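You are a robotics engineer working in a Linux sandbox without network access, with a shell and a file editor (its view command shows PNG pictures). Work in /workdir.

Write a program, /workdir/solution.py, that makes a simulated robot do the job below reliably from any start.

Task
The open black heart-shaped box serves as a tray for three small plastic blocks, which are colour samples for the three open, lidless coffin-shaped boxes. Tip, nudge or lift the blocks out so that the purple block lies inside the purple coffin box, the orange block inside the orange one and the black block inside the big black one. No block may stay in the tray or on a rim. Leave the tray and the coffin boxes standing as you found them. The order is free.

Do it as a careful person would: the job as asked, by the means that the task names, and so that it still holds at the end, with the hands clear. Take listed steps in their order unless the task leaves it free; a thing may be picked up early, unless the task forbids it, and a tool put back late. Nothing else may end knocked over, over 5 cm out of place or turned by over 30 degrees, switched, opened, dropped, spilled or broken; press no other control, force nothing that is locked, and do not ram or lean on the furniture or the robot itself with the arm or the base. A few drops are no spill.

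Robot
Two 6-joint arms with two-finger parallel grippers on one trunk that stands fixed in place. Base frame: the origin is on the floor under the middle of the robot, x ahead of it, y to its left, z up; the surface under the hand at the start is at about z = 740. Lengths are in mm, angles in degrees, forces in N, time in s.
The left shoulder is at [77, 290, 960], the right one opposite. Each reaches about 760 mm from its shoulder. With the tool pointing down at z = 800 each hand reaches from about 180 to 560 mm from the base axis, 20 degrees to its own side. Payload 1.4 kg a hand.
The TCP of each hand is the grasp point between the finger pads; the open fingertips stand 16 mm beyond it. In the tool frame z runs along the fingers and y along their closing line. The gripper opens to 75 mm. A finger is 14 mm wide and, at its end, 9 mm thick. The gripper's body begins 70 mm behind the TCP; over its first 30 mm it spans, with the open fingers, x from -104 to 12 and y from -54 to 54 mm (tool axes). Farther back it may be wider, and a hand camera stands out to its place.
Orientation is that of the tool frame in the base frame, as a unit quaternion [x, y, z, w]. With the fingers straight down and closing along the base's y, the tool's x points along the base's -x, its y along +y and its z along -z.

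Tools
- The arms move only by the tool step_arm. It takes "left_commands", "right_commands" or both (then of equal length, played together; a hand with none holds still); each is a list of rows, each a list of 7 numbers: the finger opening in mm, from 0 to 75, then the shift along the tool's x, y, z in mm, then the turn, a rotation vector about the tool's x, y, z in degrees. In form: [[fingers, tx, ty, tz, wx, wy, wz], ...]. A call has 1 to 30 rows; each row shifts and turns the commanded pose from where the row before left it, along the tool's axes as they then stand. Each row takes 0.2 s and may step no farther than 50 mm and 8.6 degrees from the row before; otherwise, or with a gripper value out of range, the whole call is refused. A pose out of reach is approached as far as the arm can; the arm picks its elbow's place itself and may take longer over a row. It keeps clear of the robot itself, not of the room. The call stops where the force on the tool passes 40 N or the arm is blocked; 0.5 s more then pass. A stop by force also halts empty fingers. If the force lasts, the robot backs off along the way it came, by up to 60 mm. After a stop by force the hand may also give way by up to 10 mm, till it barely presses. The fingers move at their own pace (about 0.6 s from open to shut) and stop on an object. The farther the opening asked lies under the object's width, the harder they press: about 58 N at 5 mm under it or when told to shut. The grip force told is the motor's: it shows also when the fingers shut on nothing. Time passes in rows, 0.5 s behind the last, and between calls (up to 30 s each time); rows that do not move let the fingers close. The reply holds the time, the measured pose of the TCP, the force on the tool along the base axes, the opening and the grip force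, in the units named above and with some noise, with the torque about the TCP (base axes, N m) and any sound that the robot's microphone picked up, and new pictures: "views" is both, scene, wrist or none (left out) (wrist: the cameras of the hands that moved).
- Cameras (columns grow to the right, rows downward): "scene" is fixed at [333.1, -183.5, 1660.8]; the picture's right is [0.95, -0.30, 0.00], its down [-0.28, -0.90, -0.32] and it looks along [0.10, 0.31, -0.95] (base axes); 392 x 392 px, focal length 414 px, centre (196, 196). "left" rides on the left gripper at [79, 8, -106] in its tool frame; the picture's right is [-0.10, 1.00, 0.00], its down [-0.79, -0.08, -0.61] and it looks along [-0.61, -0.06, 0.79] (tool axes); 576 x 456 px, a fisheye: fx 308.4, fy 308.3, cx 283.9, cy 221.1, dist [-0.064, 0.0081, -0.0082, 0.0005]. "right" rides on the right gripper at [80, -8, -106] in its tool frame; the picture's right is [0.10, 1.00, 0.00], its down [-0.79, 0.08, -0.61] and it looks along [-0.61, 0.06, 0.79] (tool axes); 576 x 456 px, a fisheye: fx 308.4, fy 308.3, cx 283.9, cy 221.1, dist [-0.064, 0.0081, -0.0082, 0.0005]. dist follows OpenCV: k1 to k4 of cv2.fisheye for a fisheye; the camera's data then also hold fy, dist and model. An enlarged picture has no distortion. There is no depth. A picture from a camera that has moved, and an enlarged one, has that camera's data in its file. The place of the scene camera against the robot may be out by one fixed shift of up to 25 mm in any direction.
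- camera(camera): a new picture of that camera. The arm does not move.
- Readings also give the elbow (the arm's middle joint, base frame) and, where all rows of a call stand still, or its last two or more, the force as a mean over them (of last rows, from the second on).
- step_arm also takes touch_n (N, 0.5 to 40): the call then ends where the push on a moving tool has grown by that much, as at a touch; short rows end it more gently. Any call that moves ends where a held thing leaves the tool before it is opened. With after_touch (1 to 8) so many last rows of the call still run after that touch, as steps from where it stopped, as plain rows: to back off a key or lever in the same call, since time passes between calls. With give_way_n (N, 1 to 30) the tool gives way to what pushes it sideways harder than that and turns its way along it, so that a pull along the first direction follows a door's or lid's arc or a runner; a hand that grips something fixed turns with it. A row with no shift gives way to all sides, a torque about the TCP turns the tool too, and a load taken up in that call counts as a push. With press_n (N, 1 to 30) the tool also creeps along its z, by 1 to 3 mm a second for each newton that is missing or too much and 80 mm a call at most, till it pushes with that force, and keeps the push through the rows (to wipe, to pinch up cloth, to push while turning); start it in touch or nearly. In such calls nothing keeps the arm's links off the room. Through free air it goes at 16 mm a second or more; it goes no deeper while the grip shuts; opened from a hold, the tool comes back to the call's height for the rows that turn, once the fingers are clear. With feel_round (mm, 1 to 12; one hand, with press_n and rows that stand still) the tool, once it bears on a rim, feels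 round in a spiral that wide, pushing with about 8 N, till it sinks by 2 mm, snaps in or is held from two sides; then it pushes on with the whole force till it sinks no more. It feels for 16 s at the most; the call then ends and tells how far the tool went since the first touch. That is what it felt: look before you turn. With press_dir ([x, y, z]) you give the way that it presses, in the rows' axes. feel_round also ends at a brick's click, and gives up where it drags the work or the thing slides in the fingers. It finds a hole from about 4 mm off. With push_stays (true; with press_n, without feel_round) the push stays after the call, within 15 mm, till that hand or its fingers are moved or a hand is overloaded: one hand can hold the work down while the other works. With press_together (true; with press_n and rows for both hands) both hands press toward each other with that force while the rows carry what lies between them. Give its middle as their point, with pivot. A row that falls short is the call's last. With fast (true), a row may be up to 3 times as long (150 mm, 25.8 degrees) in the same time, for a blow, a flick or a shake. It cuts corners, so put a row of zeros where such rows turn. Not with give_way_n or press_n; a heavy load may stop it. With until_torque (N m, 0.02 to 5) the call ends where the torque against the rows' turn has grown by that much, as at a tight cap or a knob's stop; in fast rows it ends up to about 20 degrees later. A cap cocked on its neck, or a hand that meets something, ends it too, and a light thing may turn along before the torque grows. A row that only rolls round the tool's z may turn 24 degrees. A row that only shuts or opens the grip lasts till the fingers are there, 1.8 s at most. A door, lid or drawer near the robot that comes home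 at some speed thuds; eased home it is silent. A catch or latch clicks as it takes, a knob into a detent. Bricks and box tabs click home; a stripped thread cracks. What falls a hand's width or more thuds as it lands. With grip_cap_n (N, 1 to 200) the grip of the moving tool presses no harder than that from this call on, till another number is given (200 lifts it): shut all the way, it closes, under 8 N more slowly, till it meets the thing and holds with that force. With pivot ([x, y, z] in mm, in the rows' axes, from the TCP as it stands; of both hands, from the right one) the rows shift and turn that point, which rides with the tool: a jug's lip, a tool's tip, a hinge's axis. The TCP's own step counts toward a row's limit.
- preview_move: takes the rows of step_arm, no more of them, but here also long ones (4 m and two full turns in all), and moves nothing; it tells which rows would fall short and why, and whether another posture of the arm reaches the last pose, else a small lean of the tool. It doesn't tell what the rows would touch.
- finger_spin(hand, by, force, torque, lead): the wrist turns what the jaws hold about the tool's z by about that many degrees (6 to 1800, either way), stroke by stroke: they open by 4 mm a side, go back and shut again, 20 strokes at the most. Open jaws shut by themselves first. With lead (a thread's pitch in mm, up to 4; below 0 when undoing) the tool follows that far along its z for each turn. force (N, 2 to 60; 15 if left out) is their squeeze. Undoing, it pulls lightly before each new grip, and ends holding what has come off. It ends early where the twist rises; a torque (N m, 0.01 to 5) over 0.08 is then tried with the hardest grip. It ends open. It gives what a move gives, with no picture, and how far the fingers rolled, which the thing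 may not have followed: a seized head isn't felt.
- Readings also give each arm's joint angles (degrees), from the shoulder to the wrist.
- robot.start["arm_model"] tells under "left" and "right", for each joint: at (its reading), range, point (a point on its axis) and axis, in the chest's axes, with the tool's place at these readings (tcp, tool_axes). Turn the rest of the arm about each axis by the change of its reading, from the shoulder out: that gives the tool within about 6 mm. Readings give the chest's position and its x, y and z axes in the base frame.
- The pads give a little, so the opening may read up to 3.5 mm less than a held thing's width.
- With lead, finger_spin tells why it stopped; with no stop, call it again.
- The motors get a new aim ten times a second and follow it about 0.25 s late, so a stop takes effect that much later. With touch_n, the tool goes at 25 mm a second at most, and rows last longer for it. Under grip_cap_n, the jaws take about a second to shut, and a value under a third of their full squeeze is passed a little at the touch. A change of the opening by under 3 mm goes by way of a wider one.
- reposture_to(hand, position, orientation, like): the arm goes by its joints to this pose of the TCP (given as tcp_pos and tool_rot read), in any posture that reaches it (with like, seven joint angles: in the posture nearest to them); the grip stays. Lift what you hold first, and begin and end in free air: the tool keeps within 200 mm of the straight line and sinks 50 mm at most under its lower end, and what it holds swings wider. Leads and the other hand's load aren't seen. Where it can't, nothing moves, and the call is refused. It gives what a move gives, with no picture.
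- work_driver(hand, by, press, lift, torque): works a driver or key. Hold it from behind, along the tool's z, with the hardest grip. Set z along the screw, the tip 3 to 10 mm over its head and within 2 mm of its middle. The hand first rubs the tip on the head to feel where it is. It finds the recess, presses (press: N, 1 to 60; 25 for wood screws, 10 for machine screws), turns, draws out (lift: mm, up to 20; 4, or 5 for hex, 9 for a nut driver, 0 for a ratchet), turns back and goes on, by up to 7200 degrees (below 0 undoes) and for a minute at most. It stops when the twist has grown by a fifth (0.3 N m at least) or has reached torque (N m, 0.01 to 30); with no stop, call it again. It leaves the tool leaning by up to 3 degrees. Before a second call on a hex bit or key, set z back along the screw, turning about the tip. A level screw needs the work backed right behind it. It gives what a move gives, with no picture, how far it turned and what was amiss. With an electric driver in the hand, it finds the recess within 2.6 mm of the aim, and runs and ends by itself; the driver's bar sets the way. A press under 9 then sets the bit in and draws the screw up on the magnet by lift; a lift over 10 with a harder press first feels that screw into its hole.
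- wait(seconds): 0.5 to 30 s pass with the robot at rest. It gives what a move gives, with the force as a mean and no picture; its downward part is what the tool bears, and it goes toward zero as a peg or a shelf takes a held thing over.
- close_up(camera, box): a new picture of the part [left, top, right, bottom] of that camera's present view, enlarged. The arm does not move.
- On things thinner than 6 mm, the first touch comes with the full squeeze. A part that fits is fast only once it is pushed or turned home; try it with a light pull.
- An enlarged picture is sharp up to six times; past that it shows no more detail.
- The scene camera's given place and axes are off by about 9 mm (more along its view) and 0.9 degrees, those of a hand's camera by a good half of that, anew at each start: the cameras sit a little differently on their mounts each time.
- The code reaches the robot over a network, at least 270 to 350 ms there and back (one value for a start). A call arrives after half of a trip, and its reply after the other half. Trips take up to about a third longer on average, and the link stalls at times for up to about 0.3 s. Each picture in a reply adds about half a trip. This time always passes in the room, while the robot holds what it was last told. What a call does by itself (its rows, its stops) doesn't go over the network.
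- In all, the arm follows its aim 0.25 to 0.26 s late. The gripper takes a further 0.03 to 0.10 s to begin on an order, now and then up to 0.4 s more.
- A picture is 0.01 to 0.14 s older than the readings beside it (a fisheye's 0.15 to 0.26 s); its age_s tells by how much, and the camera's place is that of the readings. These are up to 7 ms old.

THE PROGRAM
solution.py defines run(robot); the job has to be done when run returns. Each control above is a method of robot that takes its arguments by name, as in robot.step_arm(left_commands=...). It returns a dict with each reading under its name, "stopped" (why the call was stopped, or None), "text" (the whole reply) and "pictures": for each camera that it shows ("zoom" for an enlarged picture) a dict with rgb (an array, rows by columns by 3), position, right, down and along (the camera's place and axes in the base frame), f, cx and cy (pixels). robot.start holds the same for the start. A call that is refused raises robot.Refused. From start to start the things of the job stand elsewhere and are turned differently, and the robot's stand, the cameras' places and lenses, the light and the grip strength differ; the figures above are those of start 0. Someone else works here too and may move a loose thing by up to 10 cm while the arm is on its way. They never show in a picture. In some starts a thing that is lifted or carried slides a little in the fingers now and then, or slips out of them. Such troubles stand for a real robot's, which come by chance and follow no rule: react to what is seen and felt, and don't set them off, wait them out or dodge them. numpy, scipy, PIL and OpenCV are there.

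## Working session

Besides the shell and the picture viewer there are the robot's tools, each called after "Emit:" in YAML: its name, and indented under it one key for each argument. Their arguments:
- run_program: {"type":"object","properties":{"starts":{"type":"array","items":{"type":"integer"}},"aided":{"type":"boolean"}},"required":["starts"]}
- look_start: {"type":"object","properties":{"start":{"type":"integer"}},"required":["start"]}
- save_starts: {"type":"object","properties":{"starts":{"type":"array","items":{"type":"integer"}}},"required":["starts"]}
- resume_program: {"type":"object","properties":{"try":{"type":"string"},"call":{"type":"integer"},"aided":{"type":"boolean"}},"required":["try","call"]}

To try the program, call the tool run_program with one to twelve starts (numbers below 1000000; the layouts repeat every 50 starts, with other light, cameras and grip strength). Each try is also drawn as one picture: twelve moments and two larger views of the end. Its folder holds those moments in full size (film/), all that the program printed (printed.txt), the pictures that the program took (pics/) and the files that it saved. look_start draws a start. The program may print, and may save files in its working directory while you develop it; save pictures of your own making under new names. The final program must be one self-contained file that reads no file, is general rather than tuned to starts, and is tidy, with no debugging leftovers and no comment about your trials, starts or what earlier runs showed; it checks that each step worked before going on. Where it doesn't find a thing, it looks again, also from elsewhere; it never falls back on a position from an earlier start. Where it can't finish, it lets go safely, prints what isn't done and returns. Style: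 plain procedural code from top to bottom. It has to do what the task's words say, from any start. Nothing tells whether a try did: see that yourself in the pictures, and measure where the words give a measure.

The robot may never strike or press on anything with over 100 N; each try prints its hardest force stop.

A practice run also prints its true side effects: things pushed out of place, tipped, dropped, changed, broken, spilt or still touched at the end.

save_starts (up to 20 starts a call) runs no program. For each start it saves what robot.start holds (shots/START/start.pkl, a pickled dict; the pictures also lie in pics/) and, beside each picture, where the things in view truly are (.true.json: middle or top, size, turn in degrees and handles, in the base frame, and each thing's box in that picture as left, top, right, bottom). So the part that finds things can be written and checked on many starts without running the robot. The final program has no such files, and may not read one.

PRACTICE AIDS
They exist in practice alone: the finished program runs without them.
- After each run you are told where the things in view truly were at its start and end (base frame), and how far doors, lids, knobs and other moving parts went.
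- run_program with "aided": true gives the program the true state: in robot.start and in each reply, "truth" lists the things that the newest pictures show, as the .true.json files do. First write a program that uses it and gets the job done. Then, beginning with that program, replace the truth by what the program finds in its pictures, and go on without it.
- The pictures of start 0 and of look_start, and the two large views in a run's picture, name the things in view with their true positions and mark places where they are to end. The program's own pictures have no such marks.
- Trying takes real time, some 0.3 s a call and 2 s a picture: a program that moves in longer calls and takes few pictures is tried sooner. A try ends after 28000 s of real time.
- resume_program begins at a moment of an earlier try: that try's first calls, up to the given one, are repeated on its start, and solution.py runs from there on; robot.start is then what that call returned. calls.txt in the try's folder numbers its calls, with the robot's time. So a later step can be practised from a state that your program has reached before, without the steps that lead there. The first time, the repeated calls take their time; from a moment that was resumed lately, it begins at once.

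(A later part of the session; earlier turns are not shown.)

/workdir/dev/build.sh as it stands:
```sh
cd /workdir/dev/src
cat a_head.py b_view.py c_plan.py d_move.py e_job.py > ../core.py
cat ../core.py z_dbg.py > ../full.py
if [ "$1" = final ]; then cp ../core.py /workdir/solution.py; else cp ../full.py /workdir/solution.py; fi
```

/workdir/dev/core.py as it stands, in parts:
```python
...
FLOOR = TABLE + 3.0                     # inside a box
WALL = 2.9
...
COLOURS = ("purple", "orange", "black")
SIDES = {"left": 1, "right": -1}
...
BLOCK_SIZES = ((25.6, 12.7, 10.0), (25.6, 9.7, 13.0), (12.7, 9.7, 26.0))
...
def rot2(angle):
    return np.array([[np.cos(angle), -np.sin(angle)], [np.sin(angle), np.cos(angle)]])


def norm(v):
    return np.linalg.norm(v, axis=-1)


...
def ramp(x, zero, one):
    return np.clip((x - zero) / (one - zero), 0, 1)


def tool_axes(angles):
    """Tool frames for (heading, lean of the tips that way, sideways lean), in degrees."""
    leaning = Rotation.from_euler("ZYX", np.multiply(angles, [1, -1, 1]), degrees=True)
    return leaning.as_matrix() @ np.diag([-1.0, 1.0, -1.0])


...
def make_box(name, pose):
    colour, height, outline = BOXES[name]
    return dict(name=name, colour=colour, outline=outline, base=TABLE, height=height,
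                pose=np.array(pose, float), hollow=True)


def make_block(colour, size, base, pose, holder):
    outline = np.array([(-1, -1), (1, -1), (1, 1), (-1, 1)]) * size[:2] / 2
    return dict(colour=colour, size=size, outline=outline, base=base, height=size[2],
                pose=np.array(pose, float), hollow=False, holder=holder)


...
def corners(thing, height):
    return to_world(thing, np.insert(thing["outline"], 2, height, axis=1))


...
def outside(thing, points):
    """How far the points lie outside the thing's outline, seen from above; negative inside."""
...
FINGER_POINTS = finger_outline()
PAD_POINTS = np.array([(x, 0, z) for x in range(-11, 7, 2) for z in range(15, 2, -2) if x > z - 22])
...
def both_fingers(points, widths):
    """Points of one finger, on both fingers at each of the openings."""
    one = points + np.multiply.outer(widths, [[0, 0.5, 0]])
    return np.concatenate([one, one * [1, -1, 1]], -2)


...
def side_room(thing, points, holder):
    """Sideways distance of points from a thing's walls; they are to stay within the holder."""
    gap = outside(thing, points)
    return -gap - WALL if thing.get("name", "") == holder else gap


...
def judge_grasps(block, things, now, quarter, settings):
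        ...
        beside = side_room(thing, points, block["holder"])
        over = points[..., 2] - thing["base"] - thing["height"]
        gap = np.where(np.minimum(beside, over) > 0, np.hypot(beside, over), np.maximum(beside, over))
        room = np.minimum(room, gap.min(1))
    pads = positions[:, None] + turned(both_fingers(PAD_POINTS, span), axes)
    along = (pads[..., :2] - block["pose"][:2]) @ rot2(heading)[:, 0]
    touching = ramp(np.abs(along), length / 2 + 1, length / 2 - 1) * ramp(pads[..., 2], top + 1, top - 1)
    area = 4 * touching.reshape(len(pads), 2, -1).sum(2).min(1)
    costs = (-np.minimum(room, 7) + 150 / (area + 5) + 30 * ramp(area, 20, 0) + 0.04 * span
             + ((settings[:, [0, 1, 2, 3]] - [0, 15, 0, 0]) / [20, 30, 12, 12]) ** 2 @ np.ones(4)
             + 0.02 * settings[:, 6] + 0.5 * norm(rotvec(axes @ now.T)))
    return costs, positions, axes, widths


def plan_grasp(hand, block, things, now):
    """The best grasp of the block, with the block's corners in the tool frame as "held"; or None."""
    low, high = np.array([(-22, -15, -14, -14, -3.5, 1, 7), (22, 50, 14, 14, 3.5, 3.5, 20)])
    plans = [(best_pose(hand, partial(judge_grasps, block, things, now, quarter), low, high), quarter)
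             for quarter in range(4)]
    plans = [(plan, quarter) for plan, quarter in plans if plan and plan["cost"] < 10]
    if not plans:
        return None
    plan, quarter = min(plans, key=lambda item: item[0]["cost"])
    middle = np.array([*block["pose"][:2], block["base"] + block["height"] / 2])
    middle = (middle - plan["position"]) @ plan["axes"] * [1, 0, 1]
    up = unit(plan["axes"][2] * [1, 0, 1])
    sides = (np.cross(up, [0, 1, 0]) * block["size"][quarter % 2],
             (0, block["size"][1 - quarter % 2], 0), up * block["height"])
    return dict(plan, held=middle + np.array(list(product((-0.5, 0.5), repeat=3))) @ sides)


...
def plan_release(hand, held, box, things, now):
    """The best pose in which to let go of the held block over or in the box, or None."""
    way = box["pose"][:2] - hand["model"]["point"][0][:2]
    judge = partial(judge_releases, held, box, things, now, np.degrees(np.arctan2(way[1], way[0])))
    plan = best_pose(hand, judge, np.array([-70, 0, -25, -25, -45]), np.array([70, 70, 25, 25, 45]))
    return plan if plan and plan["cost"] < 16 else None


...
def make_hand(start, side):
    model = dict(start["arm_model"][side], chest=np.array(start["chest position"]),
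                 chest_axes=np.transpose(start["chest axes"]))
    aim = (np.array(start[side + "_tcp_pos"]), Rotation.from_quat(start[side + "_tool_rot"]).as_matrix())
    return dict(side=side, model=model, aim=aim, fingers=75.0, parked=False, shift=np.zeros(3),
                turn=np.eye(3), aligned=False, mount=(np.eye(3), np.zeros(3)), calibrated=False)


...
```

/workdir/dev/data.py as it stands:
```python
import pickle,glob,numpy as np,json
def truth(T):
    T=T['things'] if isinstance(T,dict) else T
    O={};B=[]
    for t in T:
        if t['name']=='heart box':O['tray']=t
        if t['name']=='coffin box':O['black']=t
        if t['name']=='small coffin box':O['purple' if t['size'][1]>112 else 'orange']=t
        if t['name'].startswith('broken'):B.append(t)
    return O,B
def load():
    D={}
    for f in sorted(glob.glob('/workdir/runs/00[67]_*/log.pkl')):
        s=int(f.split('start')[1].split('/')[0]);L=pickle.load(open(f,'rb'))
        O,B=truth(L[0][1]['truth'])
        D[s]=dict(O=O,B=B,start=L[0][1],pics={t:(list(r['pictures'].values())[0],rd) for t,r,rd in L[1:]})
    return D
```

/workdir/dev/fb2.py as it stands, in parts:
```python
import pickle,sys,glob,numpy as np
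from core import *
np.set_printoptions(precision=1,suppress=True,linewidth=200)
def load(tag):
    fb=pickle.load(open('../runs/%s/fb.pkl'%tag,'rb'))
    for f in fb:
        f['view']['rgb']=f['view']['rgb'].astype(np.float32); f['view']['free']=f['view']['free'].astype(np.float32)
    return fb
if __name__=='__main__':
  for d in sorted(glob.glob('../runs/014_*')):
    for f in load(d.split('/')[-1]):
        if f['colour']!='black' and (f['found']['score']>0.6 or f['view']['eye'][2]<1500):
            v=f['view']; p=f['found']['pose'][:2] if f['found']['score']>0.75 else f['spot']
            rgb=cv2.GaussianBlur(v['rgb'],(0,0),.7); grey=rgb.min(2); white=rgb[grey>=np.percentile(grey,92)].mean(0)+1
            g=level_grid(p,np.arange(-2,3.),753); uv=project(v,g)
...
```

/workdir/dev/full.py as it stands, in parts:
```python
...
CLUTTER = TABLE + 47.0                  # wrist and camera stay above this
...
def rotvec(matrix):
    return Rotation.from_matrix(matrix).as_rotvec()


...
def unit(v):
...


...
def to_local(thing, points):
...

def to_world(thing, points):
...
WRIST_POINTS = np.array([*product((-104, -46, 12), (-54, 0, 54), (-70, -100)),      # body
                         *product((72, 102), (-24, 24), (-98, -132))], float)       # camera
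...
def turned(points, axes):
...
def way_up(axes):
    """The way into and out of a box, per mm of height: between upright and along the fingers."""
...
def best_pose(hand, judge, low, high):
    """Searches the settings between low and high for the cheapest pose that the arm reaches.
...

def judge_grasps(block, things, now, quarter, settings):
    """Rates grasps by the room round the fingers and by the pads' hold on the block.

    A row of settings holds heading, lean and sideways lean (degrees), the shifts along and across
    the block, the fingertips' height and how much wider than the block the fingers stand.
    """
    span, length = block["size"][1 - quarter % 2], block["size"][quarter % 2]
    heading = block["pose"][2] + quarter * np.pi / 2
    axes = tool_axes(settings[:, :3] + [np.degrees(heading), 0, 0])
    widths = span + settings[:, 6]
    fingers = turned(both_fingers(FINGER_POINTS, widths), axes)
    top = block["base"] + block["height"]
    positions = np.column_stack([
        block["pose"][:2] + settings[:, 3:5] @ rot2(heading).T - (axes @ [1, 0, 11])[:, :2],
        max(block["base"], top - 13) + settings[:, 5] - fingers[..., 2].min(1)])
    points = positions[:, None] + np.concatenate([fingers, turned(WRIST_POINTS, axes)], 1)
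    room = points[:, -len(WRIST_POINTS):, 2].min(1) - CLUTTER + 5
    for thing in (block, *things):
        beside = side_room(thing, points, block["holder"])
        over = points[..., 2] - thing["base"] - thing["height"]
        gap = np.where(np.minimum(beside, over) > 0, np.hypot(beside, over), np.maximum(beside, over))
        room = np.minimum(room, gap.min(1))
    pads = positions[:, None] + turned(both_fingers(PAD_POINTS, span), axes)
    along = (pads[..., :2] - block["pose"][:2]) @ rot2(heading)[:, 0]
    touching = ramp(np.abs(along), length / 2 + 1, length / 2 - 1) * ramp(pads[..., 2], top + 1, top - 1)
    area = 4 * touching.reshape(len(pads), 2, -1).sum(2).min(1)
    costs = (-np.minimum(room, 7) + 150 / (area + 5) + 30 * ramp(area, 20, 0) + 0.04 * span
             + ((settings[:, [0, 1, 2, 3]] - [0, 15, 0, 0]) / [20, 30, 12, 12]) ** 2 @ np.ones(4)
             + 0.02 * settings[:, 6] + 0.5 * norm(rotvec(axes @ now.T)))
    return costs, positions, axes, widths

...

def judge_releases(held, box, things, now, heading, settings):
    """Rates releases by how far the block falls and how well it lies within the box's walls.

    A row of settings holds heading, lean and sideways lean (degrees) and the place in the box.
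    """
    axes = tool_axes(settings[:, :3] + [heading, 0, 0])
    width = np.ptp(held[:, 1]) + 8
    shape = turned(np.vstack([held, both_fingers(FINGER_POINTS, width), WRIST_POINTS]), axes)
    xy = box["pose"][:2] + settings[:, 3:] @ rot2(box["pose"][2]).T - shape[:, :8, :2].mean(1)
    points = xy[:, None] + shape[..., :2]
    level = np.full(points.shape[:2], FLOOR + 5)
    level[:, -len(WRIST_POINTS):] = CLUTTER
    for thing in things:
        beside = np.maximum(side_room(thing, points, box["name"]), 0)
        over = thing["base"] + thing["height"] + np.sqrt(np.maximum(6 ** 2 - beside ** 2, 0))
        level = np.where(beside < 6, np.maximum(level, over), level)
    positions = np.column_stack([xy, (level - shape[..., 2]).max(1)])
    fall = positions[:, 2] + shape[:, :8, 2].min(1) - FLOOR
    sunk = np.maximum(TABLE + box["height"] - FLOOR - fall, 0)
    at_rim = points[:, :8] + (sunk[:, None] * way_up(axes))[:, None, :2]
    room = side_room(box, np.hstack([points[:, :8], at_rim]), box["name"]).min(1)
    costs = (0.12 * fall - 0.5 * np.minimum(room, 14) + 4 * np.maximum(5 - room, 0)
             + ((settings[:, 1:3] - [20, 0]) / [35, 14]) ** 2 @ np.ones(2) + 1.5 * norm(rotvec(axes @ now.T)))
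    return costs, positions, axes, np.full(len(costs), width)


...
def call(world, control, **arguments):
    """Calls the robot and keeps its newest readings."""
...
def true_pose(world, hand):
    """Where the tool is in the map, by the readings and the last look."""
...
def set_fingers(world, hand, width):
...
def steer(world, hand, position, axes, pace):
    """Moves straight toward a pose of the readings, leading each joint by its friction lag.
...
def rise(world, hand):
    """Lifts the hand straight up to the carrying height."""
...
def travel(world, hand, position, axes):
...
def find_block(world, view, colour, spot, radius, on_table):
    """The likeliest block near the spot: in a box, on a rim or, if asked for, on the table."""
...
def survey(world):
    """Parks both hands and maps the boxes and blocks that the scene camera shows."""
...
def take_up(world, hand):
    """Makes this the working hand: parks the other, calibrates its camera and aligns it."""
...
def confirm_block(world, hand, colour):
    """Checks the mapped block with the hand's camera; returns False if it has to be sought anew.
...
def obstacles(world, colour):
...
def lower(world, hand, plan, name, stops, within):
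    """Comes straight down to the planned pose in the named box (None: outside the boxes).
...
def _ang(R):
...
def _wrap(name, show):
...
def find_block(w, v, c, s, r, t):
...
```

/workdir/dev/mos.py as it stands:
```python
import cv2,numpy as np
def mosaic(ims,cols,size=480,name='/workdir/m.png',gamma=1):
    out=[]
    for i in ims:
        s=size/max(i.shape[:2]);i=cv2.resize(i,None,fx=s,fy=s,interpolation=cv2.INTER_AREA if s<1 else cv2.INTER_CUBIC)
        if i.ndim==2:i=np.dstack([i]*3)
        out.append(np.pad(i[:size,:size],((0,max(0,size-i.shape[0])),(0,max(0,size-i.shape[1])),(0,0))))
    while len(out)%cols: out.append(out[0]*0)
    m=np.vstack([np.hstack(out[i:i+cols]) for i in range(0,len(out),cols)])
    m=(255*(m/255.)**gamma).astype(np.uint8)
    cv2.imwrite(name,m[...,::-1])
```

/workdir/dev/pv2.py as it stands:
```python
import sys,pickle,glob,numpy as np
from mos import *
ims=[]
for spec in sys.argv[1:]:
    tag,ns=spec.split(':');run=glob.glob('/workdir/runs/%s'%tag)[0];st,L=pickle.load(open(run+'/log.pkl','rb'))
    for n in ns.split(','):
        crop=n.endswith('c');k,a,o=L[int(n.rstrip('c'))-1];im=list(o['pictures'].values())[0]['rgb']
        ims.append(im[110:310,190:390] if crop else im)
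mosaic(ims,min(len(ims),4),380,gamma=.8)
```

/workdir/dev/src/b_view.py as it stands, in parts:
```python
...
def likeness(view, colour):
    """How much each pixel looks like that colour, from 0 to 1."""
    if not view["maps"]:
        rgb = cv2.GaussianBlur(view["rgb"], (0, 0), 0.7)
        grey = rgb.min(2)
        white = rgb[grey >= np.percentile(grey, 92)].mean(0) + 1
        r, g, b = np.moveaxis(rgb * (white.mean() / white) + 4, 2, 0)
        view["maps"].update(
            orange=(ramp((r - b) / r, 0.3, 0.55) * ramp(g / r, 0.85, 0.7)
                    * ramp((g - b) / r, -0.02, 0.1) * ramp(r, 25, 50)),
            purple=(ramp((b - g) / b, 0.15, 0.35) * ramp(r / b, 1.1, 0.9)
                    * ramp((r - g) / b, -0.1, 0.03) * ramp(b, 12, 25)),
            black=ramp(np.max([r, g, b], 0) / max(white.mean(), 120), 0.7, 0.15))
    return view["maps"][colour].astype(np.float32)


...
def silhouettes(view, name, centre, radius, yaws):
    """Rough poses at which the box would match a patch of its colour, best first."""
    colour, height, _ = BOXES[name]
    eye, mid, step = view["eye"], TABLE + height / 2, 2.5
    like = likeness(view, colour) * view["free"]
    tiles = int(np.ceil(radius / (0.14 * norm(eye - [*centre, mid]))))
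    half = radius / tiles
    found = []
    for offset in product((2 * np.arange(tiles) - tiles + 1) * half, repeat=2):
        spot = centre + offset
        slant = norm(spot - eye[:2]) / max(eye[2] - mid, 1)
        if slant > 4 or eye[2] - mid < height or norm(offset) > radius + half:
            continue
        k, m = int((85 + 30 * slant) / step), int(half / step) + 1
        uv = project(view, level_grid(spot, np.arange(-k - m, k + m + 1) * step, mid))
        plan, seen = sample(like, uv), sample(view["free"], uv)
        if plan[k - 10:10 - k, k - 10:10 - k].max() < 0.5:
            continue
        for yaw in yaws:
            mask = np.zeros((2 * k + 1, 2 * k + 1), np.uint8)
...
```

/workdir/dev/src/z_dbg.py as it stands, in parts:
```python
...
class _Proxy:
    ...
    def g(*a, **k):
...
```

```bash
cd /workdir/dev; cat > g1.py <<'E'
import sys,pickle,json,glob,importlib
M=importlib.import_module(sys.argv[4] if len(sys.argv)>4 else 'core'); globals().update({k:v for k,v in vars(M).items() if not k.startswith('__')})
from data import truth
def layout(s):
    st=pickle.load(open('/workdir/shots/%d/start.pkl'%s,'rb'));T=[]
    for f in glob.glob('/workdir/shots/%d/**/*.true.json'%s,recursive=True):
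        t=json.load(open(f));T+=t['things'] if isinstance(t,dict) else t
    O,_=truth(T);boxes={k:make_box(k,[*t['centre'][:2],np.radians(t['yaw'])]) for k,t in O.items()};tr=boxes['tray'];y=tr['pose'][2]+np.pi/2
    B={c:make_block(c,BLOCK_SIZES[0],FLOOR,[*(tr['pose'][:2]+rot2(y)@uv),y],'tray') for c,uv in(('purple',(19.8,18.4)),('orange',(19.8,-21.2)),('black',(-9.9,-1.4)))}
    return st,boxes,B
def ring(b):
    c=corners(b,0)[:,:2]; return np.vstack([np.linspace(c[i],c[(i+1)%4],8) for i in range(4)])
def case(i):
    rng=np.random.default_rng(i)
    avail=[s for s in range(36) if glob.glob('/workdir/shots/%d/start.pkl'%s)]
    s=avail[rng.integers(len(avail))]; st,boxes,B=layout(s); c=COLOURS[rng.integers(3)]
    for k in COLOURS[:COLOURS.index(c)]: del B[k]
    b=B.pop(c)
    while 1:
        n=dict(b,pose=b['pose']+np.r_[rng.uniform(-100,100,2),0 if i%2==0 else rng.uniform(-3,3)])
        gap=(-outside(boxes['tray'],ring(n))-WALL).min()
        if gap>0.5 and all(outside(o,ring(n)).min()>1 for o in B.values()) and norm(n['pose'][:2]-b['pose'][:2])>25: break
    return s,st,boxes,B,c,n,gap
def room(o,b,things):
    p = o['position'] + both_fingers(FINGER_POINTS, o['width']) @ o['axes'].T; r = []
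    for t in (b, *things):
        s = side_room(t, p, b['holder']); v = p[:, 2] - t['base'] - t['height']; r.append(np.where(np.minimum(s, v) > 0, np.hypot(s, v), np.maximum(s, v)).min())
    return min(r)
if __name__=='__main__':
  out=[]
  for i in range(int(sys.argv[1]),int(sys.argv[2])):
    s,st,boxes,B,c,n,gap=case(i); th=[*boxes.values(),*B.values()]; r={}
    for side in ('left','right'):
        h=make_hand(st,side); g=plan_grasp(h,n,th,tool_axes([-35*SIDES[side],15,0]))
        if g:
            rel=plan_release(h,g['held'],boxes[c],th,g['axes']) if c in boxes else True
            r[side]=(g['cost'],room(g,n,th),bool(rel),g)
            if rel and r[side][1]>0: break
    out.append((i,s,c,n,boxes['tray'],gap,r))
    print(i,s,c,'gap %.1f'%gap,{k:'%.1f %.1f %s'%v[:3] for k,v in r.items()},flush=True)
  pickle.dump(out,open(sys.argv[3],'wb'))
E
sh build.sh; export OMP_NUM_THREADS=1; (timeout 560 python g1.py 0 36 ga.pkl > ga.txt &  timeout 560 python g1.py 36 72 gb.pkl > gb.txt; wait); cat ga.txt gb.txt | sort -k5 -n | tr -d "{}'" | awk '{printf "%s;  ", $0; if(NR%2==0) print ""}'
```

```text
15 33 black gap 0.6 left: 8.4 -2.2 True;  18 32 orange gap 0.8 left: 7.0 -0.9 True, right: 7.5 -1.5 True;  
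36 13 purple gap 1.1 left: 7.9 -2.4 True;  1 17 orange gap 1.2 left: 4.2 1.4 True;  
55 34 black gap 1.6 left: 3.2 2.5 True;  0 30 orange gap 1.8 left: -0.3 6.2 True;  
11 4 purple gap 1.9 left: 0.9 3.3 True;  2 30 purple gap 2.5 left: 9.3 -4.2 True;  
12 22 purple gap 2.8 left: 8.3 -3.3 True;  20 32 purple gap 2.8 left: 4.5 0.5 True;  
39 35 orange gap 3.0 left: 9.1 -4.2 True, right: 10.0 -3.6 True;  14 5 black gap 3.1 left: 3.0 1.5 True;  
17 26 black gap 3.1 left: 4.8 -0.0 True, right: 5.1 1.6 True;  3 29 purple gap 3.6 left: 3.9 0.2 True;  
46 18 black gap 3.6 left: 9.1 -4.6 True, right: 9.4 -2.6 True;  47 3 black gap 3.6 left: 8.4 -1.7 True, right: 8.2 -2.2 True;  
50 28 black gap 3.6 left: 4.9 1.6 True;  8 25 purple gap 3.7 left: 9.5 -5.3 True;  
22 27 orange gap 3.8 left: -0.8 5.0 True;  60 6 purple gap 4.0 left: 5.4 0.1 True;  
37 5 black gap 4.1 left: 9.8 -5.7 True;  44 24 purple gap 4.1 left: 7.8 -1.7 True, right: 9.6 -5.0 True;  
59 28 orange gap 4.1 left: 4.4 0.5 True;  5 24 black gap 4.3 left: 6.8 -1.0 True, right: 9.9 -4.9 True;  
49 1 orange gap 4.4 left: 4.3 1.2 True;  13 32 black gap 4.8 left: 2.2 2.8 True;  
40 20 black gap 4.8 left: 2.8 2.2 True;  48 4 orange gap 4.8 left: 4.0 -0.1 True, right: 5.1 1.6 True;  
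28 23 black gap 4.9 left: 4.2 -0.3 True, right: 6.0 0.8 True;  54 11 purple gap 4.9 left: 3.7 0.3 True;  
16 19 orange gap 5.4 left: 5.1 0.4 True;  4 26 black gap 5.4 left: 4.9 0.4 True;  
53 27 purple gap 5.5 left: 6.6 -0.5 True, right: 4.2 0.2 True;  45 33 orange gap 5.6 left: 6.5 -1.5 True, right: 5.3 -0.4 True;  
23 1 black gap 5.8 left: 1.6 3.0 True;  58 18 purple gap 6.2 left: 5.0 -1.3 True, right: 7.3 -3.7 True;  
24 13 purple gap 6.7 left: 6.8 -2.7 True, right: 6.4 -1.1 True;  64 18 black gap 7.0 left: -2.4 6.1 True;  
9 15 black gap 7.2 left: 9.6 -4.9 True, right: 8.8 -4.9 True;  61 15 orange gap 7.4 left: 7.7 -3.4 True, right: 8.3 -2.6 True;  
38 8 orange gap 7.9 left: -0.8 5.4 True;  25 18 purple gap 8.4 left: 4.8 -1.1 True, right: 6.9 -2.1 True;  
41 23 black gap 10.2 left: 2.3 2.4 True;  63 16 orange gap 10.9 left: 3.0 1.5 True;  
56 13 black gap 11.3 left: 6.8 -1.7 True;  27 0 black gap 11.8 left: 3.4 1.2 True;  
52 34 orange gap 12.1 left: 4.5 1.3 True;  6 16 orange gap 12.4 left: 1.2 2.2 True;  
43 18 orange gap 12.8 left: 3.3 -0.2 True, right: 4.8 -1.8 True;  26 31 orange gap 13.4 left: 1.2 2.1 True;  
10 27 black gap 14.2 left: 6.1 -1.2 True, right: 7.6 -2.6 True;  62 16 orange gap 14.7 left: 3.6 0.4 True;  
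42 3 black gap 15.9 left: 1.7 3.0 True;  19 21 orange gap 19.0 left: 3.3 0.3 True;  
7 34 orange gap 19.6 left: 1.3 3.1 True;  21 10 black gap 19.7 left: -0.1 3.9 True;  
51 13 black gap 20.1 left: 0.4 3.1 True;  57 2 black gap 20.4 left: -2.7 6.1 True;  
```

```bash
cd /workdir/dev; python - <<'E'
s=open('core.py').read()
s=s.replace("low, high = np.array([(-22, -15, -14, -14, -3.5, 1, 7), (22, 50, 14, 14, 3.5, 3.5, 20)])","low, high = np.array([(-35, -30, -30, -16, -4, 1, 5), (35, 62, 30, 16, 4, 5, 20)])")
s=s.replace("costs = (-np.minimum(room, 7) + 150","costs = (-np.minimum(room, 7) + 3 * np.maximum(1 - room, 0) + 150")
s=s.replace('plan["cost"] < 10]','plan["cost"] < 30]')
s=s.replace("[20, 30, 12, 12]","[25, 40, 20, 14]")
open('w1.py','w').write(s)
E
cat > g2.py <<'E'
import sys,pickle
sys.argv=[sys.argv[0],sys.argv[1],sys.argv[2],'',sys.argv[3]]
from g1 import *
old=pickle.load(open('ga.pkl','rb'))+pickle.load(open('gb.pkl','rb'))
hard=[o for o in old if not o[6].get('left') or o[6]['left'][1]<0]
def ang(R):
    e = Rotation.from_matrix(R @ np.diag([-1., 1, -1])).as_euler('ZYX', degrees=True); return '[%.0f %.0f %.0f]' % (e[0], -e[1], e[2])
def area(g,b):
    R=g['axes'];out=[]
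    for q in (0,1):
        h=b['pose'][2]+q*np.pi/2
        out.append(abs(R[:2,1]@rot2(h)[:,1]))
    q=int(np.argmax(out));h=b['pose'][2]+q*np.pi/2;span,length=b['size'][1-q],b['size'][q];top=b['base']+b['height']
    pads=g['position']+both_fingers(PAD_POINTS,span)@R.T;al=(pads[:,:2]-b['pose'][:2])@rot2(h)[:,0]
    t=ramp(np.abs(al),length/2+1,length/2-1)*ramp(pads[:,2],top+1,top-1)
    return 4*t.reshape(2,-1).sum(1).min(),span,np.degrees(np.arccos(min(1,max(out)/norm(R[:2,1]))))
for o in hard[int(sys.argv[1])::int(sys.argv[2])]:
    s,st,boxes,B,c,n,gap=case(o[0]); th=[*boxes.values(),*B.values()]
    h=make_hand(st,'left'); g=plan_grasp(h,n,th,tool_axes([-35,15,0]))
    print(o[0],c[0],'gap %.0f'%gap,'was %s'%('%.1f'%o[6]['left'][1] if o[6].get('left') else None),'-> cost %.1f room %.1f area %.0f span %.0f skew %.0f'%(g['cost'],room(g,n,th),*area(g,n)) if g else None,ang(g['axes']) if g else '',flush=True)
E
export OMP_NUM_THREADS=1; (timeout 560 python g2.py 0 2 w1 > ga.txt &  timeout 560 python g2.py 1 2 w1 > gb.txt; wait); cat ga.txt gb.txt | sort -n; python - <<'E'
import pickle,numpy as np
st=pickle.load(open('/workdir/shots/0/start.pkl','rb'));print(st['arm_model']['left']['range'])
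E
```

```text
[[-148.0, 173.0], [-88.0, 118.0], [0.0, 0.0], [2.0, 175.0], [-88.0, 88.0], [2.0, 178.0], [-118.0, 118.0]]Traceback (most recent call last):
  File "/workdir/dev/g2.py", line 4, in <module>
    old=pickle.load(open('ga.pkl','rb'))+pickle.load(open('gb.pkl','rb'))
                    ~~~~^^^^^^^^^^^^^^^
FileNotFoundError: [Errno 2] No such file or directory: 'ga.pkl'
Traceback (most recent call last):
  File "/workdir/dev/g2.py", line 4, in <module>
    old=pickle.load(open('ga.pkl','rb'))+pickle.load(open('gb.pkl','rb'))
                    ~~~~^^^^^^^^^^^^^^^
FileNotFoundError: [Errno 2] No such file or directory: 'ga.pkl'
```

```bash
cd /workdir/dev; python - <<'E'
s=open('g2.py').read()
s=s.replace("old=pickle.load(open('ga.pkl','rb'))+pickle.load(open('gb.pkl','rb'))\nhard=[o for o in old if not o[6].get('left') or o[6]['left'][1]<0]","hard=[(i,) for i in (15,18,36,2,12,39,46,47,8,37,44,5,53,45,58,24,9,61,25,56,43,10)]")
s=s.replace("""'was %s'%('%.1f'%o[6]['left'][1] if o[6].get('left') else None),""","")
s=s.replace("for o in hard[int","if __name__=='__main__':\n  for o in hard[int")
open('g2.py','w').write(s)
E
export OMP_NUM_THREADS=1; (timeout 560 python g2.py 0 2 w1 > ga.txt &  timeout 560 python g2.py 1 2 w1 > gb.txt; wait); cat ga.txt gb.txt | sort -n
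```

```text
2 p gap 2 -> cost 19.4 room -2.4 area 29 span 26 skew 6 [-128 -8 4]
5 b gap 4 -> cost 10.0 room 0.3 area 24 span 26 skew 20 [78 -6 -1]
8 p gap 4 -> cost 19.3 room -1.9 area 33 span 13 skew 35 [-80 0 18]
9 b gap 7 -> cost 14.3 room -0.3 area 20 span 13 skew 29 [54 13 -15]
10 b gap 14 -> cost 8.0 room 0.6 area 22 span 13 skew 3 [8 28 -10]
12 p gap 3 -> cost 15.8 room -1.3 area 24 span 26 skew 4 [41 -2 -8]
15 b gap 1 -> cost 15.1 room -1.0 area 21 span 26 skew 17 [12 14 -2]
18 o gap 1 -> cost 8.7 room 0.4 area 29 span 13 skew 25 [-71 5 13]
24 p gap 7 -> cost 7.8 room 0.7 area 27 span 26 skew 31 [14 14 0]
25 p gap 8 -> cost 8.1 room 0.1 area 36 span 13 skew 14 [-73 3 -6]
36 p gap 1 -> cost 11.9 room -0.4 area 27 span 13 skew 28 [-15 12 -11]
37 b gap 4 -> cost 18.2 room -1.9 area 34 span 13 skew 32 [-66 13 12]
39 o gap 3 -> cost 16.4 room -1.7 area 28 span 13 skew 11 [-0 27 10]
43 o gap 13 -> cost 3.0 room 1.9 area 74 span 13 skew 30 [8 7 -0]
44 p gap 4 -> cost 11.8 room -0.2 area 27 span 26 skew 22 [67 -10 -1]
45 o gap 6 -> cost 12.4 room -0.8 area 39 span 13 skew 26 [-93 3 13]
46 b gap 4 -> cost 16.4 room -1.1 area 20 span 13 skew 23 [-72 21 13]
47 b gap 4 -> cost 12.6 room -0.6 area 34 span 13 skew 34 [-36 34 2]
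53 p gap 5 -> cost 9.8 room -0.5 area 41 span 13 skew 5 [41 10 -12]
56 b gap 11 -> cost 12.4 room -0.2 area 20 span 13 skew 21 [-70 16 13]
58 p gap 6 -> cost 4.1 room 1.1 area 71 span 13 skew 35 [-10 7 4]
61 o gap 7 -> cost 13.8 room -1.2 area 26 span 13 skew 3 [-43 27 10]
```

```bash
cd /workdir/dev; python - <<'E'
import re
s=open('src/c_plan.py').read()
s=s.replace('''def judge_grasps(block, things, now, quarter, settings):''','''def free_room(positions, axes, widths, things, holder):
    """How near the hand comes to the things in each of the poses."""
    points = positions[:, None] + turned(both_fingers(FINGER_POINTS, widths), axes)
    room = positions[:, 2] + turned(WRIST_POINTS, axes)[..., 2].min(1) - CLUTTER + 5
    for thing in things:
        beside = side_room(thing, points, holder)
        over = points[..., 2] - thing["base"] - thing["height"]
        gap = np.where(np.minimum(beside, over) > 0, np.hypot(beside, over), np.maximum(beside, over))
        room = np.minimum(room, gap.min(1))
    return room


def judge_grasps(block, things, now, quarter, settings):''')
a=s.index("    points = positions[:, None] + np.concatenate([fingers, turned(WRIST_POINTS, axes)], 1)")
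b=s.index("    pads = positions[:, None]")
s=s[:a]+'''    room = free_room(positions, axes, widths, [block, *things], block["holder"])
'''+s[b:]
s=s.replace('''def judge_releases(''','''def judge_nudges(block, things, now, heading, settings):
    """Rates poses in which the shut fingertips rest on the block by the room round the hand.

    A row of settings holds heading, lean and sideways lean (degrees) and the place on the block.
    """
    axes = tool_axes(settings[:, :3] + [heading, 0, 0])
    widths = np.zeros(len(axes))
    tips = turned(both_fingers(FINGER_POINTS[:14], 0), axes)
    lowest = tips[..., 2].min(1, keepdims=True)
    weights = np.exp(lowest - tips[..., 2])[..., None]
    spot = to_world(block, np.insert(settings[:, 3:] * block["size"][:2], 2, block["height"], axis=1))
    positions = spot - np.column_stack([((tips * weights).sum(1) / weights.sum(1))[:, :2], lowest])
    room = free_room(positions, axes, widths, [thing for thing in things if thing["hollow"]], block["holder"])
    costs = (-np.minimum(room, 7) + ((settings[:, 1:] - [15, 0, 0, 0]) / [35, 20, 0.25, 0.2]) ** 2 @ np.ones(4)
             + 0.5 * norm(rotvec(axes @ now.T)))
    return costs, positions, axes, widths


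def plan_nudge(hand, block, things, now):
    """The best pose in which to rest the shut fingertips on the block, or None."""
    way = block["pose"][:2] - hand["model"]["point"][0][:2]
    judge = partial(judge_nudges, block, things, now, np.degrees(np.arctan2(way[1], way[0])))
    return best_pose(hand, judge, np.array([-90, -15, -30, -0.3, -0.2]), np.array([90, 60, 30, 0.3, 0.2]))


def judge_releases(''')
open('src/c_plan.py','w').write(s)
s=open('src/b_view.py').read()
s=s.replace('''            purple=(ramp((b - g) / b''','''            glinting_orange=ramp(r - b, 25, 50) * ramp(g - b, 0, 15),
            purple=(ramp((b - g) / b''')
s=s.replace('''    like = likeness(view, colour)
    if colour == "black":
        like = ramp(like, 0, 0.25) * (1 - likeness(view, "orange")) * (1 - likeness(view, "purple"))
    layers = np.dstack([np.log(cv2.GaussianBlur(view["rgb"], (0, 0), 0.6) + 14), like])
    on_dark = holder is not None and holder["colour"] == "black"
''','''    like = likeness(view, colour)
    on_dark = holder is not None and holder["colour"] == "black"
    if colour == "black":
        like = ramp(like, 0, 0.25) * (1 - likeness(view, "orange")) * (1 - likeness(view, "purple"))
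    elif colour == "orange" and on_dark:
        like = np.maximum(like, likeness(view, "glinting_orange"))
    layers = np.dstack([np.log(cv2.GaussianBlur(view["rgb"], (0, 0), 0.6) + 14), like])
''')
open('src/b_view.py','w').write(s)
E
sh build.sh; cat > fb3.py <<'E'
from fb2 import *
for spec in sys.argv[1:]:
    tag,ns=spec.split(':')
    for f in load(tag):
        if str(f['n']) in ns.split(',') or ns=='all':
            o=find_block(dict(boxes=f['boxes']),f['view'],f['colour'],f['spot'],f['radius'],f['on_table'])
            sh=lambda o:'%.2f %s'%(o['score'],'%s h%d z%d %s'%(o['holder'],o['height'],o['base'],np.r_[o['pose'][:2],np.degrees(o['pose'][2])]) if 'pose' in o else '')
            if ns!='all' or abs(o['score']-f['found']['score'])>0.05: print(tag,f['n'],f['colour'],f['spot'],sh(f['found']),'->',sh(o))
E
OMP_NUM_THREADS=1 python fb3.py 014_start55:38,72,75 014_start83:43,84
cat > x2_tail.py <<'E'

_wrap('plan_nudge', lambda o, *a: '%s %s cost %.1f' % (o['position'], _ang(o['axes']), o['cost']) if o else 'NONE')
def _drag(world, hand, colour, way, depth):
    block = world['blocks'][colour]
    plan = plan_nudge(hand, block, obstacles(world, colour), true_pose(world, hand)[1])
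    travel(world, hand, plan['above'], plan['axes']); confirm_block(world, hand, colour)
    block = world['blocks'][colour]; t0 = world['boxes']['tray']['pose'].copy(); b0 = to_local(world['boxes']['tray'], block['pose']); y0 = block['pose'][2]
    plan = plan_nudge(hand, block, obstacles(world, colour), true_pose(world, hand)[1])
    set_fingers(world, hand, 0)
    ok = lower(world, hand, dict(plan, position=plan['position'] + 4 * way_up(plan['axes'])), 'tray', [], 2.5)
    low = plan['position'] - [0, 0, depth]
    F0 = np.array(world['readings']['left_force'])
    for p in (low, low + [*way, 0]):
        steer(world, hand, p - hand['shift'], hand['turn'].T @ plan['axes'], 4)
        print('  at', true_pose(world, hand)[0] - plan['position'], 'F', np.array(world['readings']['left_force']) - F0)
    call(world, 'camera', camera='left')
    hand['fingers'] = 0.
    rise(world, hand); set_fingers(world, hand, 40)
    block['pose'][:2] += way / 2
    confirm_block(world, hand, colour); block = world['blocks'][colour]
    print(colour, ok, _ang(plan['axes']), 'way', way, 'depth', depth, 'block moved in tray', rot2(t0[2]) @ (to_local(world['boxes']['tray'], block['pose']) - b0), 'turn %.0f' % np.degrees(block['pose'][2] - y0), 'tray', world['boxes']['tray']['pose'] - t0)
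def _run(robot):
    world = dict(robot=robot, readings=dict(robot.start), boxes={}, blocks={}, placed=set(), scene_lift=0.0,
                 tries=dict.fromkeys(COLOURS, 0), hands={side: make_hand(robot.start, side) for side in SIDES})
    survey(world); hand = world['hands']['left']; take_up(world, hand)
    for colour, depth in (('purple', 3), ('orange', 6), ('black', 10)):
        way = unit(world['blocks'][colour]['pose'][:2] - world['boxes']['tray']['pose'][:2]) * 14
        _drag(world, hand, colour, way, depth)
E
cat full.py x2_tail.py > ../solution.py
```

```text
014_start55 38 orange [487.1  14.6] 0.00 tray h10 z743 [470.3  32.6 174. ] -> 0.98 tray h10 z743 [487.1  14.6 138. ]
014_start55 72 orange [491.1  17.3] 0.69 tray h26 z743 [482.3  24.9  84. ] -> 0.98 tray h10 z743 [489.9  16.8 138. ]
014_start55 75 orange [482.1  24.7] 0.98 tray h10 z743 [489.8  16.2 138. ] -> 0.98 tray h10 z743 [489.8  16.2 138. ]
014_start83 43 orange [545.4  16.1] 0.00 tray h10 z743 [528.6  34.2 174. ] -> 0.98 tray h10 z743 [544.6  16.1 138. ]
014_start83 84 orange [544.9  15.1] 0.99 tray h10 z743 [544.5  15.5 138. ] -> 0.99 tray h10 z743 [544.5  15.5 138. ]
```

Emit:
run_program:
  starts: [100,105]

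```text
start 100: the program ran to its end; ended at 159 s after 62 calls; force stops 0; side effects: none; picture: runs/015_start100/film.png
truly, at the start (base frame, mm): broken-off print support middle [488.0, 50.0, 748.0], turned -45.0 degrees; coffin box middle [620.0, -64.0, 759.0], turned 49.0 degrees; broken-off print support middle [523.0, 43.0, 748.0], turned -45.0 degrees; small coffin box middle [588.0, 123.0, 755.0], turned -135.0 degrees; broken-off print support middle [495.0, 14.0, 748.0], turned -45.0 degrees; small coffin box middle [371.0, -61.0, 755.0], turned 31.0 degrees; right dust flap of the large white mailer box middle [467.0, -363.0, 844.0], turned to 125.0 degrees (shut 0.0, open 200.0); tuck of the large white mailer box middle [551.0, -196.0, 806.0], turned to 86.0 degrees (shut 0.0, open 90.0); lid of the large white mailer box middle [554.0, -256.0, 817.0], turned to 192.4 degrees (shut 0.0, open 205.0); heart box middle [496.0, 43.0, 761.0], turned -135.0 degrees; steel rod middle [563.0, -142.0, 744.0], turned -135.0 degrees; small coffin box lid middle [128.0, -407.0, 745.0], turned -135.0 degrees; gridded measuring board middle [551.0, -317.0, 752.0], turned -130.0 degrees; large white mailer box middle [559.0, -361.0, 794.0], turned -177.0 degrees; left dust flap of the large white mailer box middle [640.0, -355.0, 848.0], turned to 96.0 degrees (shut 0.0, open 200.0); power key of the postal scale middle [261.0, -537.0, 759.0], slid to -0.0 (shut 0.0, open 2.0)
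truly, at the end (base frame, mm): broken-off print support middle [493.0, 48.0, 748.0], turned -46.0 degrees; coffin box middle [620.0, -64.0, 759.0], turned 49.0 degrees; broken-off print support middle [534.0, 42.0, 748.0], turned -46.0 degrees; small coffin box middle [588.0, 123.0, 755.0], turned -135.0 degrees; broken-off print support middle [505.0, 6.0, 748.0], turned -46.0 degrees; small coffin box middle [371.0, -61.0, 755.0], turned 31.0 degrees; heart box middle [501.0, 42.0, 761.0], turned -136.0 degrees; steel rod middle [563.0, -142.0, 744.0], turned -135.0 degrees; right dust flap of the large white mailer box middle [467.0, -363.0, 844.0], turned to 125.0 degrees (shut 0.0, open 200.0); sticky note pack middle [676.0, 167.0, 744.0], turned -135.0 degrees; skull jar badge middle [710.0, 36.0, 742.0], turned -135.0 degrees; skull charm middle [711.0, 116.0, 743.0], turned -135.0 degrees; postage stamp badge middle [725.0, 20.0, 741.0], turned -135.0 degrees; pill case lid middle [719.0, -32.0, 759.0], turned to -0.0 degrees (shut 0.0, open 115.0); tuck of the large white mailer box middle [551.0, -196.0, 806.0], turned to 86.0 degrees (shut 0.0, open 90.0); hinged pill case middle [717.0, -31.0, 748.0], turned -135.0 degrees
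truly, parts that move: right dust flap of the large white mailer box turns from 0 (shut) to 200 (open) degrees: 125 at the start, 125 to 125 on the way, 125 at the end; tuck of the large white mailer box turns from 0 (shut) to 90 (open) degrees: 86 at the start, 86 to 86 on the way, 86 at the end; lid of the large white mailer box turns from 0 (shut) to 205 (open) degrees: 192.4 at the start, 192.4 to 192.4 on the way, 192.4 at the end; left dust flap of the large white mailer box turns from 0 (shut) to 200 (open) degrees: 96 at the start, 96 to 96 on the way, 96 at the end; power key of the postal scale slides from 0 (shut) to 2 (open) mm: -0 at the start, -0 to -0 on the way, -0 at the end; right dust flap of the brown mailer box turns from 0 (shut) to 200 (open) degrees: 96 at the start, 96 to 96 on the way, 96 at the end; tuck of the brown mailer box turns from 0 (shut) to 90 (open) degrees: 78 at the start, 78 to 78 on the way, 78 at the end; lid of the brown mailer box turns from 0 (shut) to 205 (open) degrees: 104 at the start, 104 to 104 on the way, 104 at the end
  at [ 0.6 -0.2 -0.4] F [ 3.8 -3.   2.5]
  at [14.7 -3.1  0.6] F [-1.6  1.3  1.3]
purple True [23 29 -5] way [14.  -0.3] depth 3 block moved in tray [6.6 0.3] turn -6 tray [ 4.5 -0.8 -0. ]
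  at [-0.1 -0.1 -0.6] F [ 2.4 -1.9  3.9]
  at [ 4.  -9.9 -0.3] F [0.4 1.3 4.6]
orange True [23 25 -2] way [ -0.8 -14. ] depth 6 block moved in tray [ 6.4 -7.4] turn 0 tray [ 0.5 -0.   0. ]
  at [-0.2 -0.3 -0.1] F [-4.2  4.3  4.4]
  at [0.3 1.1 0.7] F [ 5.8 -2.   0.4]
black True [24 19 -0] way [-10.8   8.9] depth 10 block moved in tray [ 0.4 -0.8] turn 6 tray [-0.1  0.2 -0. ]
fails: []

start 105: the program ran to its end; ended at 161 s after 61 calls; force stops 0; side effects: none; picture: runs/015_start105/film.png
truly, at the start (base frame, mm): broken-off print support middle [488.0, 50.0, 748.0], turned -45.0 degrees; coffin box middle [589.0, -53.0, 759.0], turned -45.0 degrees; broken-off print support middle [523.0, 43.0, 748.0], turned -45.0 degrees; small coffin box middle [619.0, 97.0, 755.0], turned -135.0 degrees; broken-off print support middle [495.0, 14.0, 748.0], turned -45.0 degrees; small coffin box middle [371.0, -59.0, 755.0], turned -86.0 degrees; heart box middle [496.0, 43.0, 761.0], turned -135.0 degrees; tuck of the large white mailer box middle [551.0, -196.0, 806.0], turned to 86.0 degrees (shut 0.0, open 90.0); right dust flap of the large white mailer box middle [467.0, -363.0, 844.0], turned to 125.0 degrees (shut 0.0, open 200.0); lid of the large white mailer box middle [554.0, -256.0, 817.0], turned to 192.4 degrees (shut 0.0, open 205.0); steel rod middle [563.0, -142.0, 744.0], turned -135.0 degrees; gridded measuring board middle [551.0, -317.0, 752.0], turned -130.0 degrees; large white mailer box middle [559.0, -361.0, 794.0], turned -177.0 degrees; small coffin box lid middle [128.0, -407.0, 745.0], turned -135.0 degrees; left dust flap of the large white mailer box middle [640.0, -355.0, 848.0], turned to 96.0 degrees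 (shut 0.0, open 200.0); sticky note pack middle [676.0, 167.0, 744.0], turned -135.0 degrees
truly, at the end (base frame, mm): broken-off print support middle [496.0, 48.0, 748.0], turned -45.0 degrees; coffin box middle [589.0, -53.0, 759.0], turned -45.0 degrees; broken-off print support middle [537.0, 41.0, 748.0], turned -46.0 degrees; small coffin box middle [619.0, 97.0, 755.0], turned -135.0 degrees; broken-off print support middle [505.0, 10.0, 748.0], turned -45.0 degrees; small coffin box middle [371.0, -59.0, 755.0], turned -86.0 degrees; heart box middle [503.0, 41.0, 761.0], turned -135.0 degrees; steel rod middle [563.0, -142.0, 744.0], turned -135.0 degrees; right dust flap of the large white mailer box middle [467.0, -363.0, 844.0], turned to 125.0 degrees (shut 0.0, open 200.0); sticky note pack middle [676.0, 167.0, 744.0], turned -135.0 degrees; skull jar badge middle [710.0, 36.0, 742.0], turned -135.0 degrees; skull charm middle [711.0, 116.0, 743.0], turned -135.0 degrees; postage stamp badge middle [725.0, 20.0, 741.0], turned -135.0 degrees; pill case lid middle [719.0, -32.0, 759.0], turned to -0.0 degrees (shut 0.0, open 115.0); tuck of the large white mailer box middle [551.0, -196.0, 806.0], turned to 86.0 degrees (shut 0.0, open 90.0); hinged pill case middle [717.0, -31.0, 748.0], turned -135.0 degrees
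truly, parts that move: tuck of the large white mailer box turns from 0 (shut) to 90 (open) degrees: 86 at the start, 86 to 86 on the way, 86 at the end; right dust flap of the large white mailer box turns from 0 (shut) to 200 (open) degrees: 125 at the start, 125 to 125 on the way, 125 at the end; lid of the large white mailer box turns from 0 (shut) to 205 (open) degrees: 192.4 at the start, 192.4 to 192.4 on the way, 192.4 at the end; left dust flap of the large white mailer box turns from 0 (shut) to 200 (open) degrees: 96 at the start, 96 to 96 on the way, 96 at the end; right dust flap of the brown mailer box turns from 0 (shut) to 200 (open) degrees: 96 at the start, 96 to 96 on the way, 96 at the end; tuck of the brown mailer box turns from 0 (shut) to 90 (open) degrees: 78 at the start, 78 to 78 on the way, 78 at the end; power key of the postal scale slides from 0 (shut) to 2 (open) mm: -0 at the start, -0 to -0 on the way, -0 at the end; lid of the brown mailer box turns from 0 (shut) to 205 (open) degrees: 104 at the start, 104 to 104 on the way, 104 at the end
  at [ 0.9 -0.8  0.7] F [-5.1  3.   0.2]
  at [13.8 -2.   0.9] F [-5.1  3.6  0.6]
purple True [34 28 -1] way [14.  -0.4] depth 3 block moved in tray [ 7.  -0.2] turn 0 tray [ 6.6 -1.4 -0. ]
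  at [ 3.6 -3.6  0.4] F [-1.   1.1  2.7]
  at [ 3.1 -9.2 -0.3] F [-0.7  2.6  3.3]
orange True [34 26 -2] way [ -0.8 -14. ] depth 6 block moved in tray [ 2.4 -2.2] turn 0 tray [ 0.1 -0.2  0. ]
  at [-0.1  0.5 -0.2] F [-2.7  2.2  4.2]
  at [0.5 0.9 1.4] F [ 3.8 -3.8  0.8]
black True [31 21 -1] way [-11.4   8.2] depth 10 block moved in tray [0.4 0.1] turn 0 tray [ 0.1  0.2 -0. ]
fails: []
```

```bash
cd /workdir/dev; grep -E '^(2[0-9]|3[0-9]|4[0-2]|8[0-9]|9[0-9])\|' ../runs/014_start58/trace.txt | grep -v ' move  ' | cut -c1-120 | sed -e 's/  */ /g'; python - <<'E'
import pickle
st,L=pickle.load(open('/workdir/runs/014_start58/log.pkl','rb'))
print([(i+1,round(o['left_gripper_width'],1)) for i,(k,a,o) in enumerate(L) if 'left_gripper_width' in o and (22<i<42 or 76<i<100)])
print([i+1 for i,(k,a,o) in enumerate(L) if k=='camera'])
E
```

```text
22|79 align l d[ -8.2 -10.5 0.2] by[ 1.5 1.7 -0.5] r[-1.2 0.5 -2.4] at[576.5 34.4 777.2] | t0.85 p0.81 b0.05 o0.78 
30|95 align l d[ -7.5 -10.7 0.3] by[ 0.6 -0.3 0. ] r[-1.2 0.5 -2.4] at[578.2 30.8 763.9] | t0.85 p0.83 b0.00 o0.81 
30|95 lower OK ['tray'] 1.3s
31|99 set_fingers 0 -> 12.0 0.0s
32|101 pick OK purple 12.8s
32|101 plan_release [662. 90.8 791.3] [-49 41 5] cost -2.7 fall 27 2.4s
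34|108 align l d[ -8.6 -11. 1. ] by[-1. -0.2 0.8] r[-0.9 0.1 -3.3] at[655.1 95.9 820.2] | p0.78 t0.76 o0.09 b0.85
34|108 plan_release [662.8 92.3 791.8] [-47 42 3] cost -3.1 fall 28 2.5s
38|119 align l d[-8.1 -8.3 1.2] by[0.5 2.7 0.1] r[-0.9 0. -3. ] at[663.1 95.6 791.3] | p0.94 t0.71 o0.00 b0.86 0.5s
38|119 lower OK ['purple'] 0.6s
39|123 set_fingers 21 -> 21.2 0.0s
87|268 align l d[ -8. -11.6 0.3] by[ 0.1 -0.9 0.6] r[-1.6 0.6 -2.4] at[551.9 31.1 762.7] | t0.89 o0.78 p0.85 b0.00
87|268 lower OK ['tray'] 1.4s
88|272 set_fingers 0 -> 11.8 0.0s
89|275 pick OK black 11.5s
89|275 plan_release [643.9 -61.5 809.4] [-39 53 -0] cost -0.3 fall 41 2.1s
92|285 align l d[-11.3 -9.4 -0.9] by[-3.2 2.2 -1.3] r[ 0.5 -0.5 -2.4] at[637.1 -56.5 821.3] | b0.71 t0.73 p0.52 o0.00
92|285 plan_release [637.7 -66.1 809.9] [-40 53 2] cost -1.1 fall 41 2.0s
97|298 align l d[-12. -10.1 -2. ] by[-0.7 -0.6 -1. ] r[ 0.4 -0.1 -3. ] at[637.7 -67.4 808.9] | b0.71 t0.79 p0.28 o0.00
97|298 lower OK ['black'] 1.7s
98|302 set_fingers 21 -> 20.8 0.0s
99|305 put OK ['black'] 7.4s
99|305 transfer OK ['black'] 29.5s
[(24, 24.6), (25, 24.6), (26, 24.6), (27, 24.6), (28, 24.6), (29, 24.6), (31, 12.0), (32, 12.0), (33, 11.9), (35, 11.9), (36, 11.9), (37, 11.9), (39, 21.2), (40, 21.2), (41, 21.2), (42, 21.2), (78, 26.0), (80, 26.0), (81, 26.0), (82, 26.0), (83, 26.0), (84, 26.0), (85, 26.0), (86, 26.0), (88, 11.8), (89, 11.8), (90, 11.8), (91, 11.8), (93, 11.8), (94, 11.8), (95, 11.8), (96, 11.8), (98, 20.8), (99, 20.8), (100, 20.8)]
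[3, 10, 12, 14, 22, 30, 34, 38, 48, 53, 57, 61, 66, 70, 79, 87, 92, 97, 102]
```

```bash
cd /workdir/dev; python pv2.py 014_start58:30c,34c,38c,87c,92c,97c 014_start64:27c 014_start62:30c
```

```text
(no output)
```

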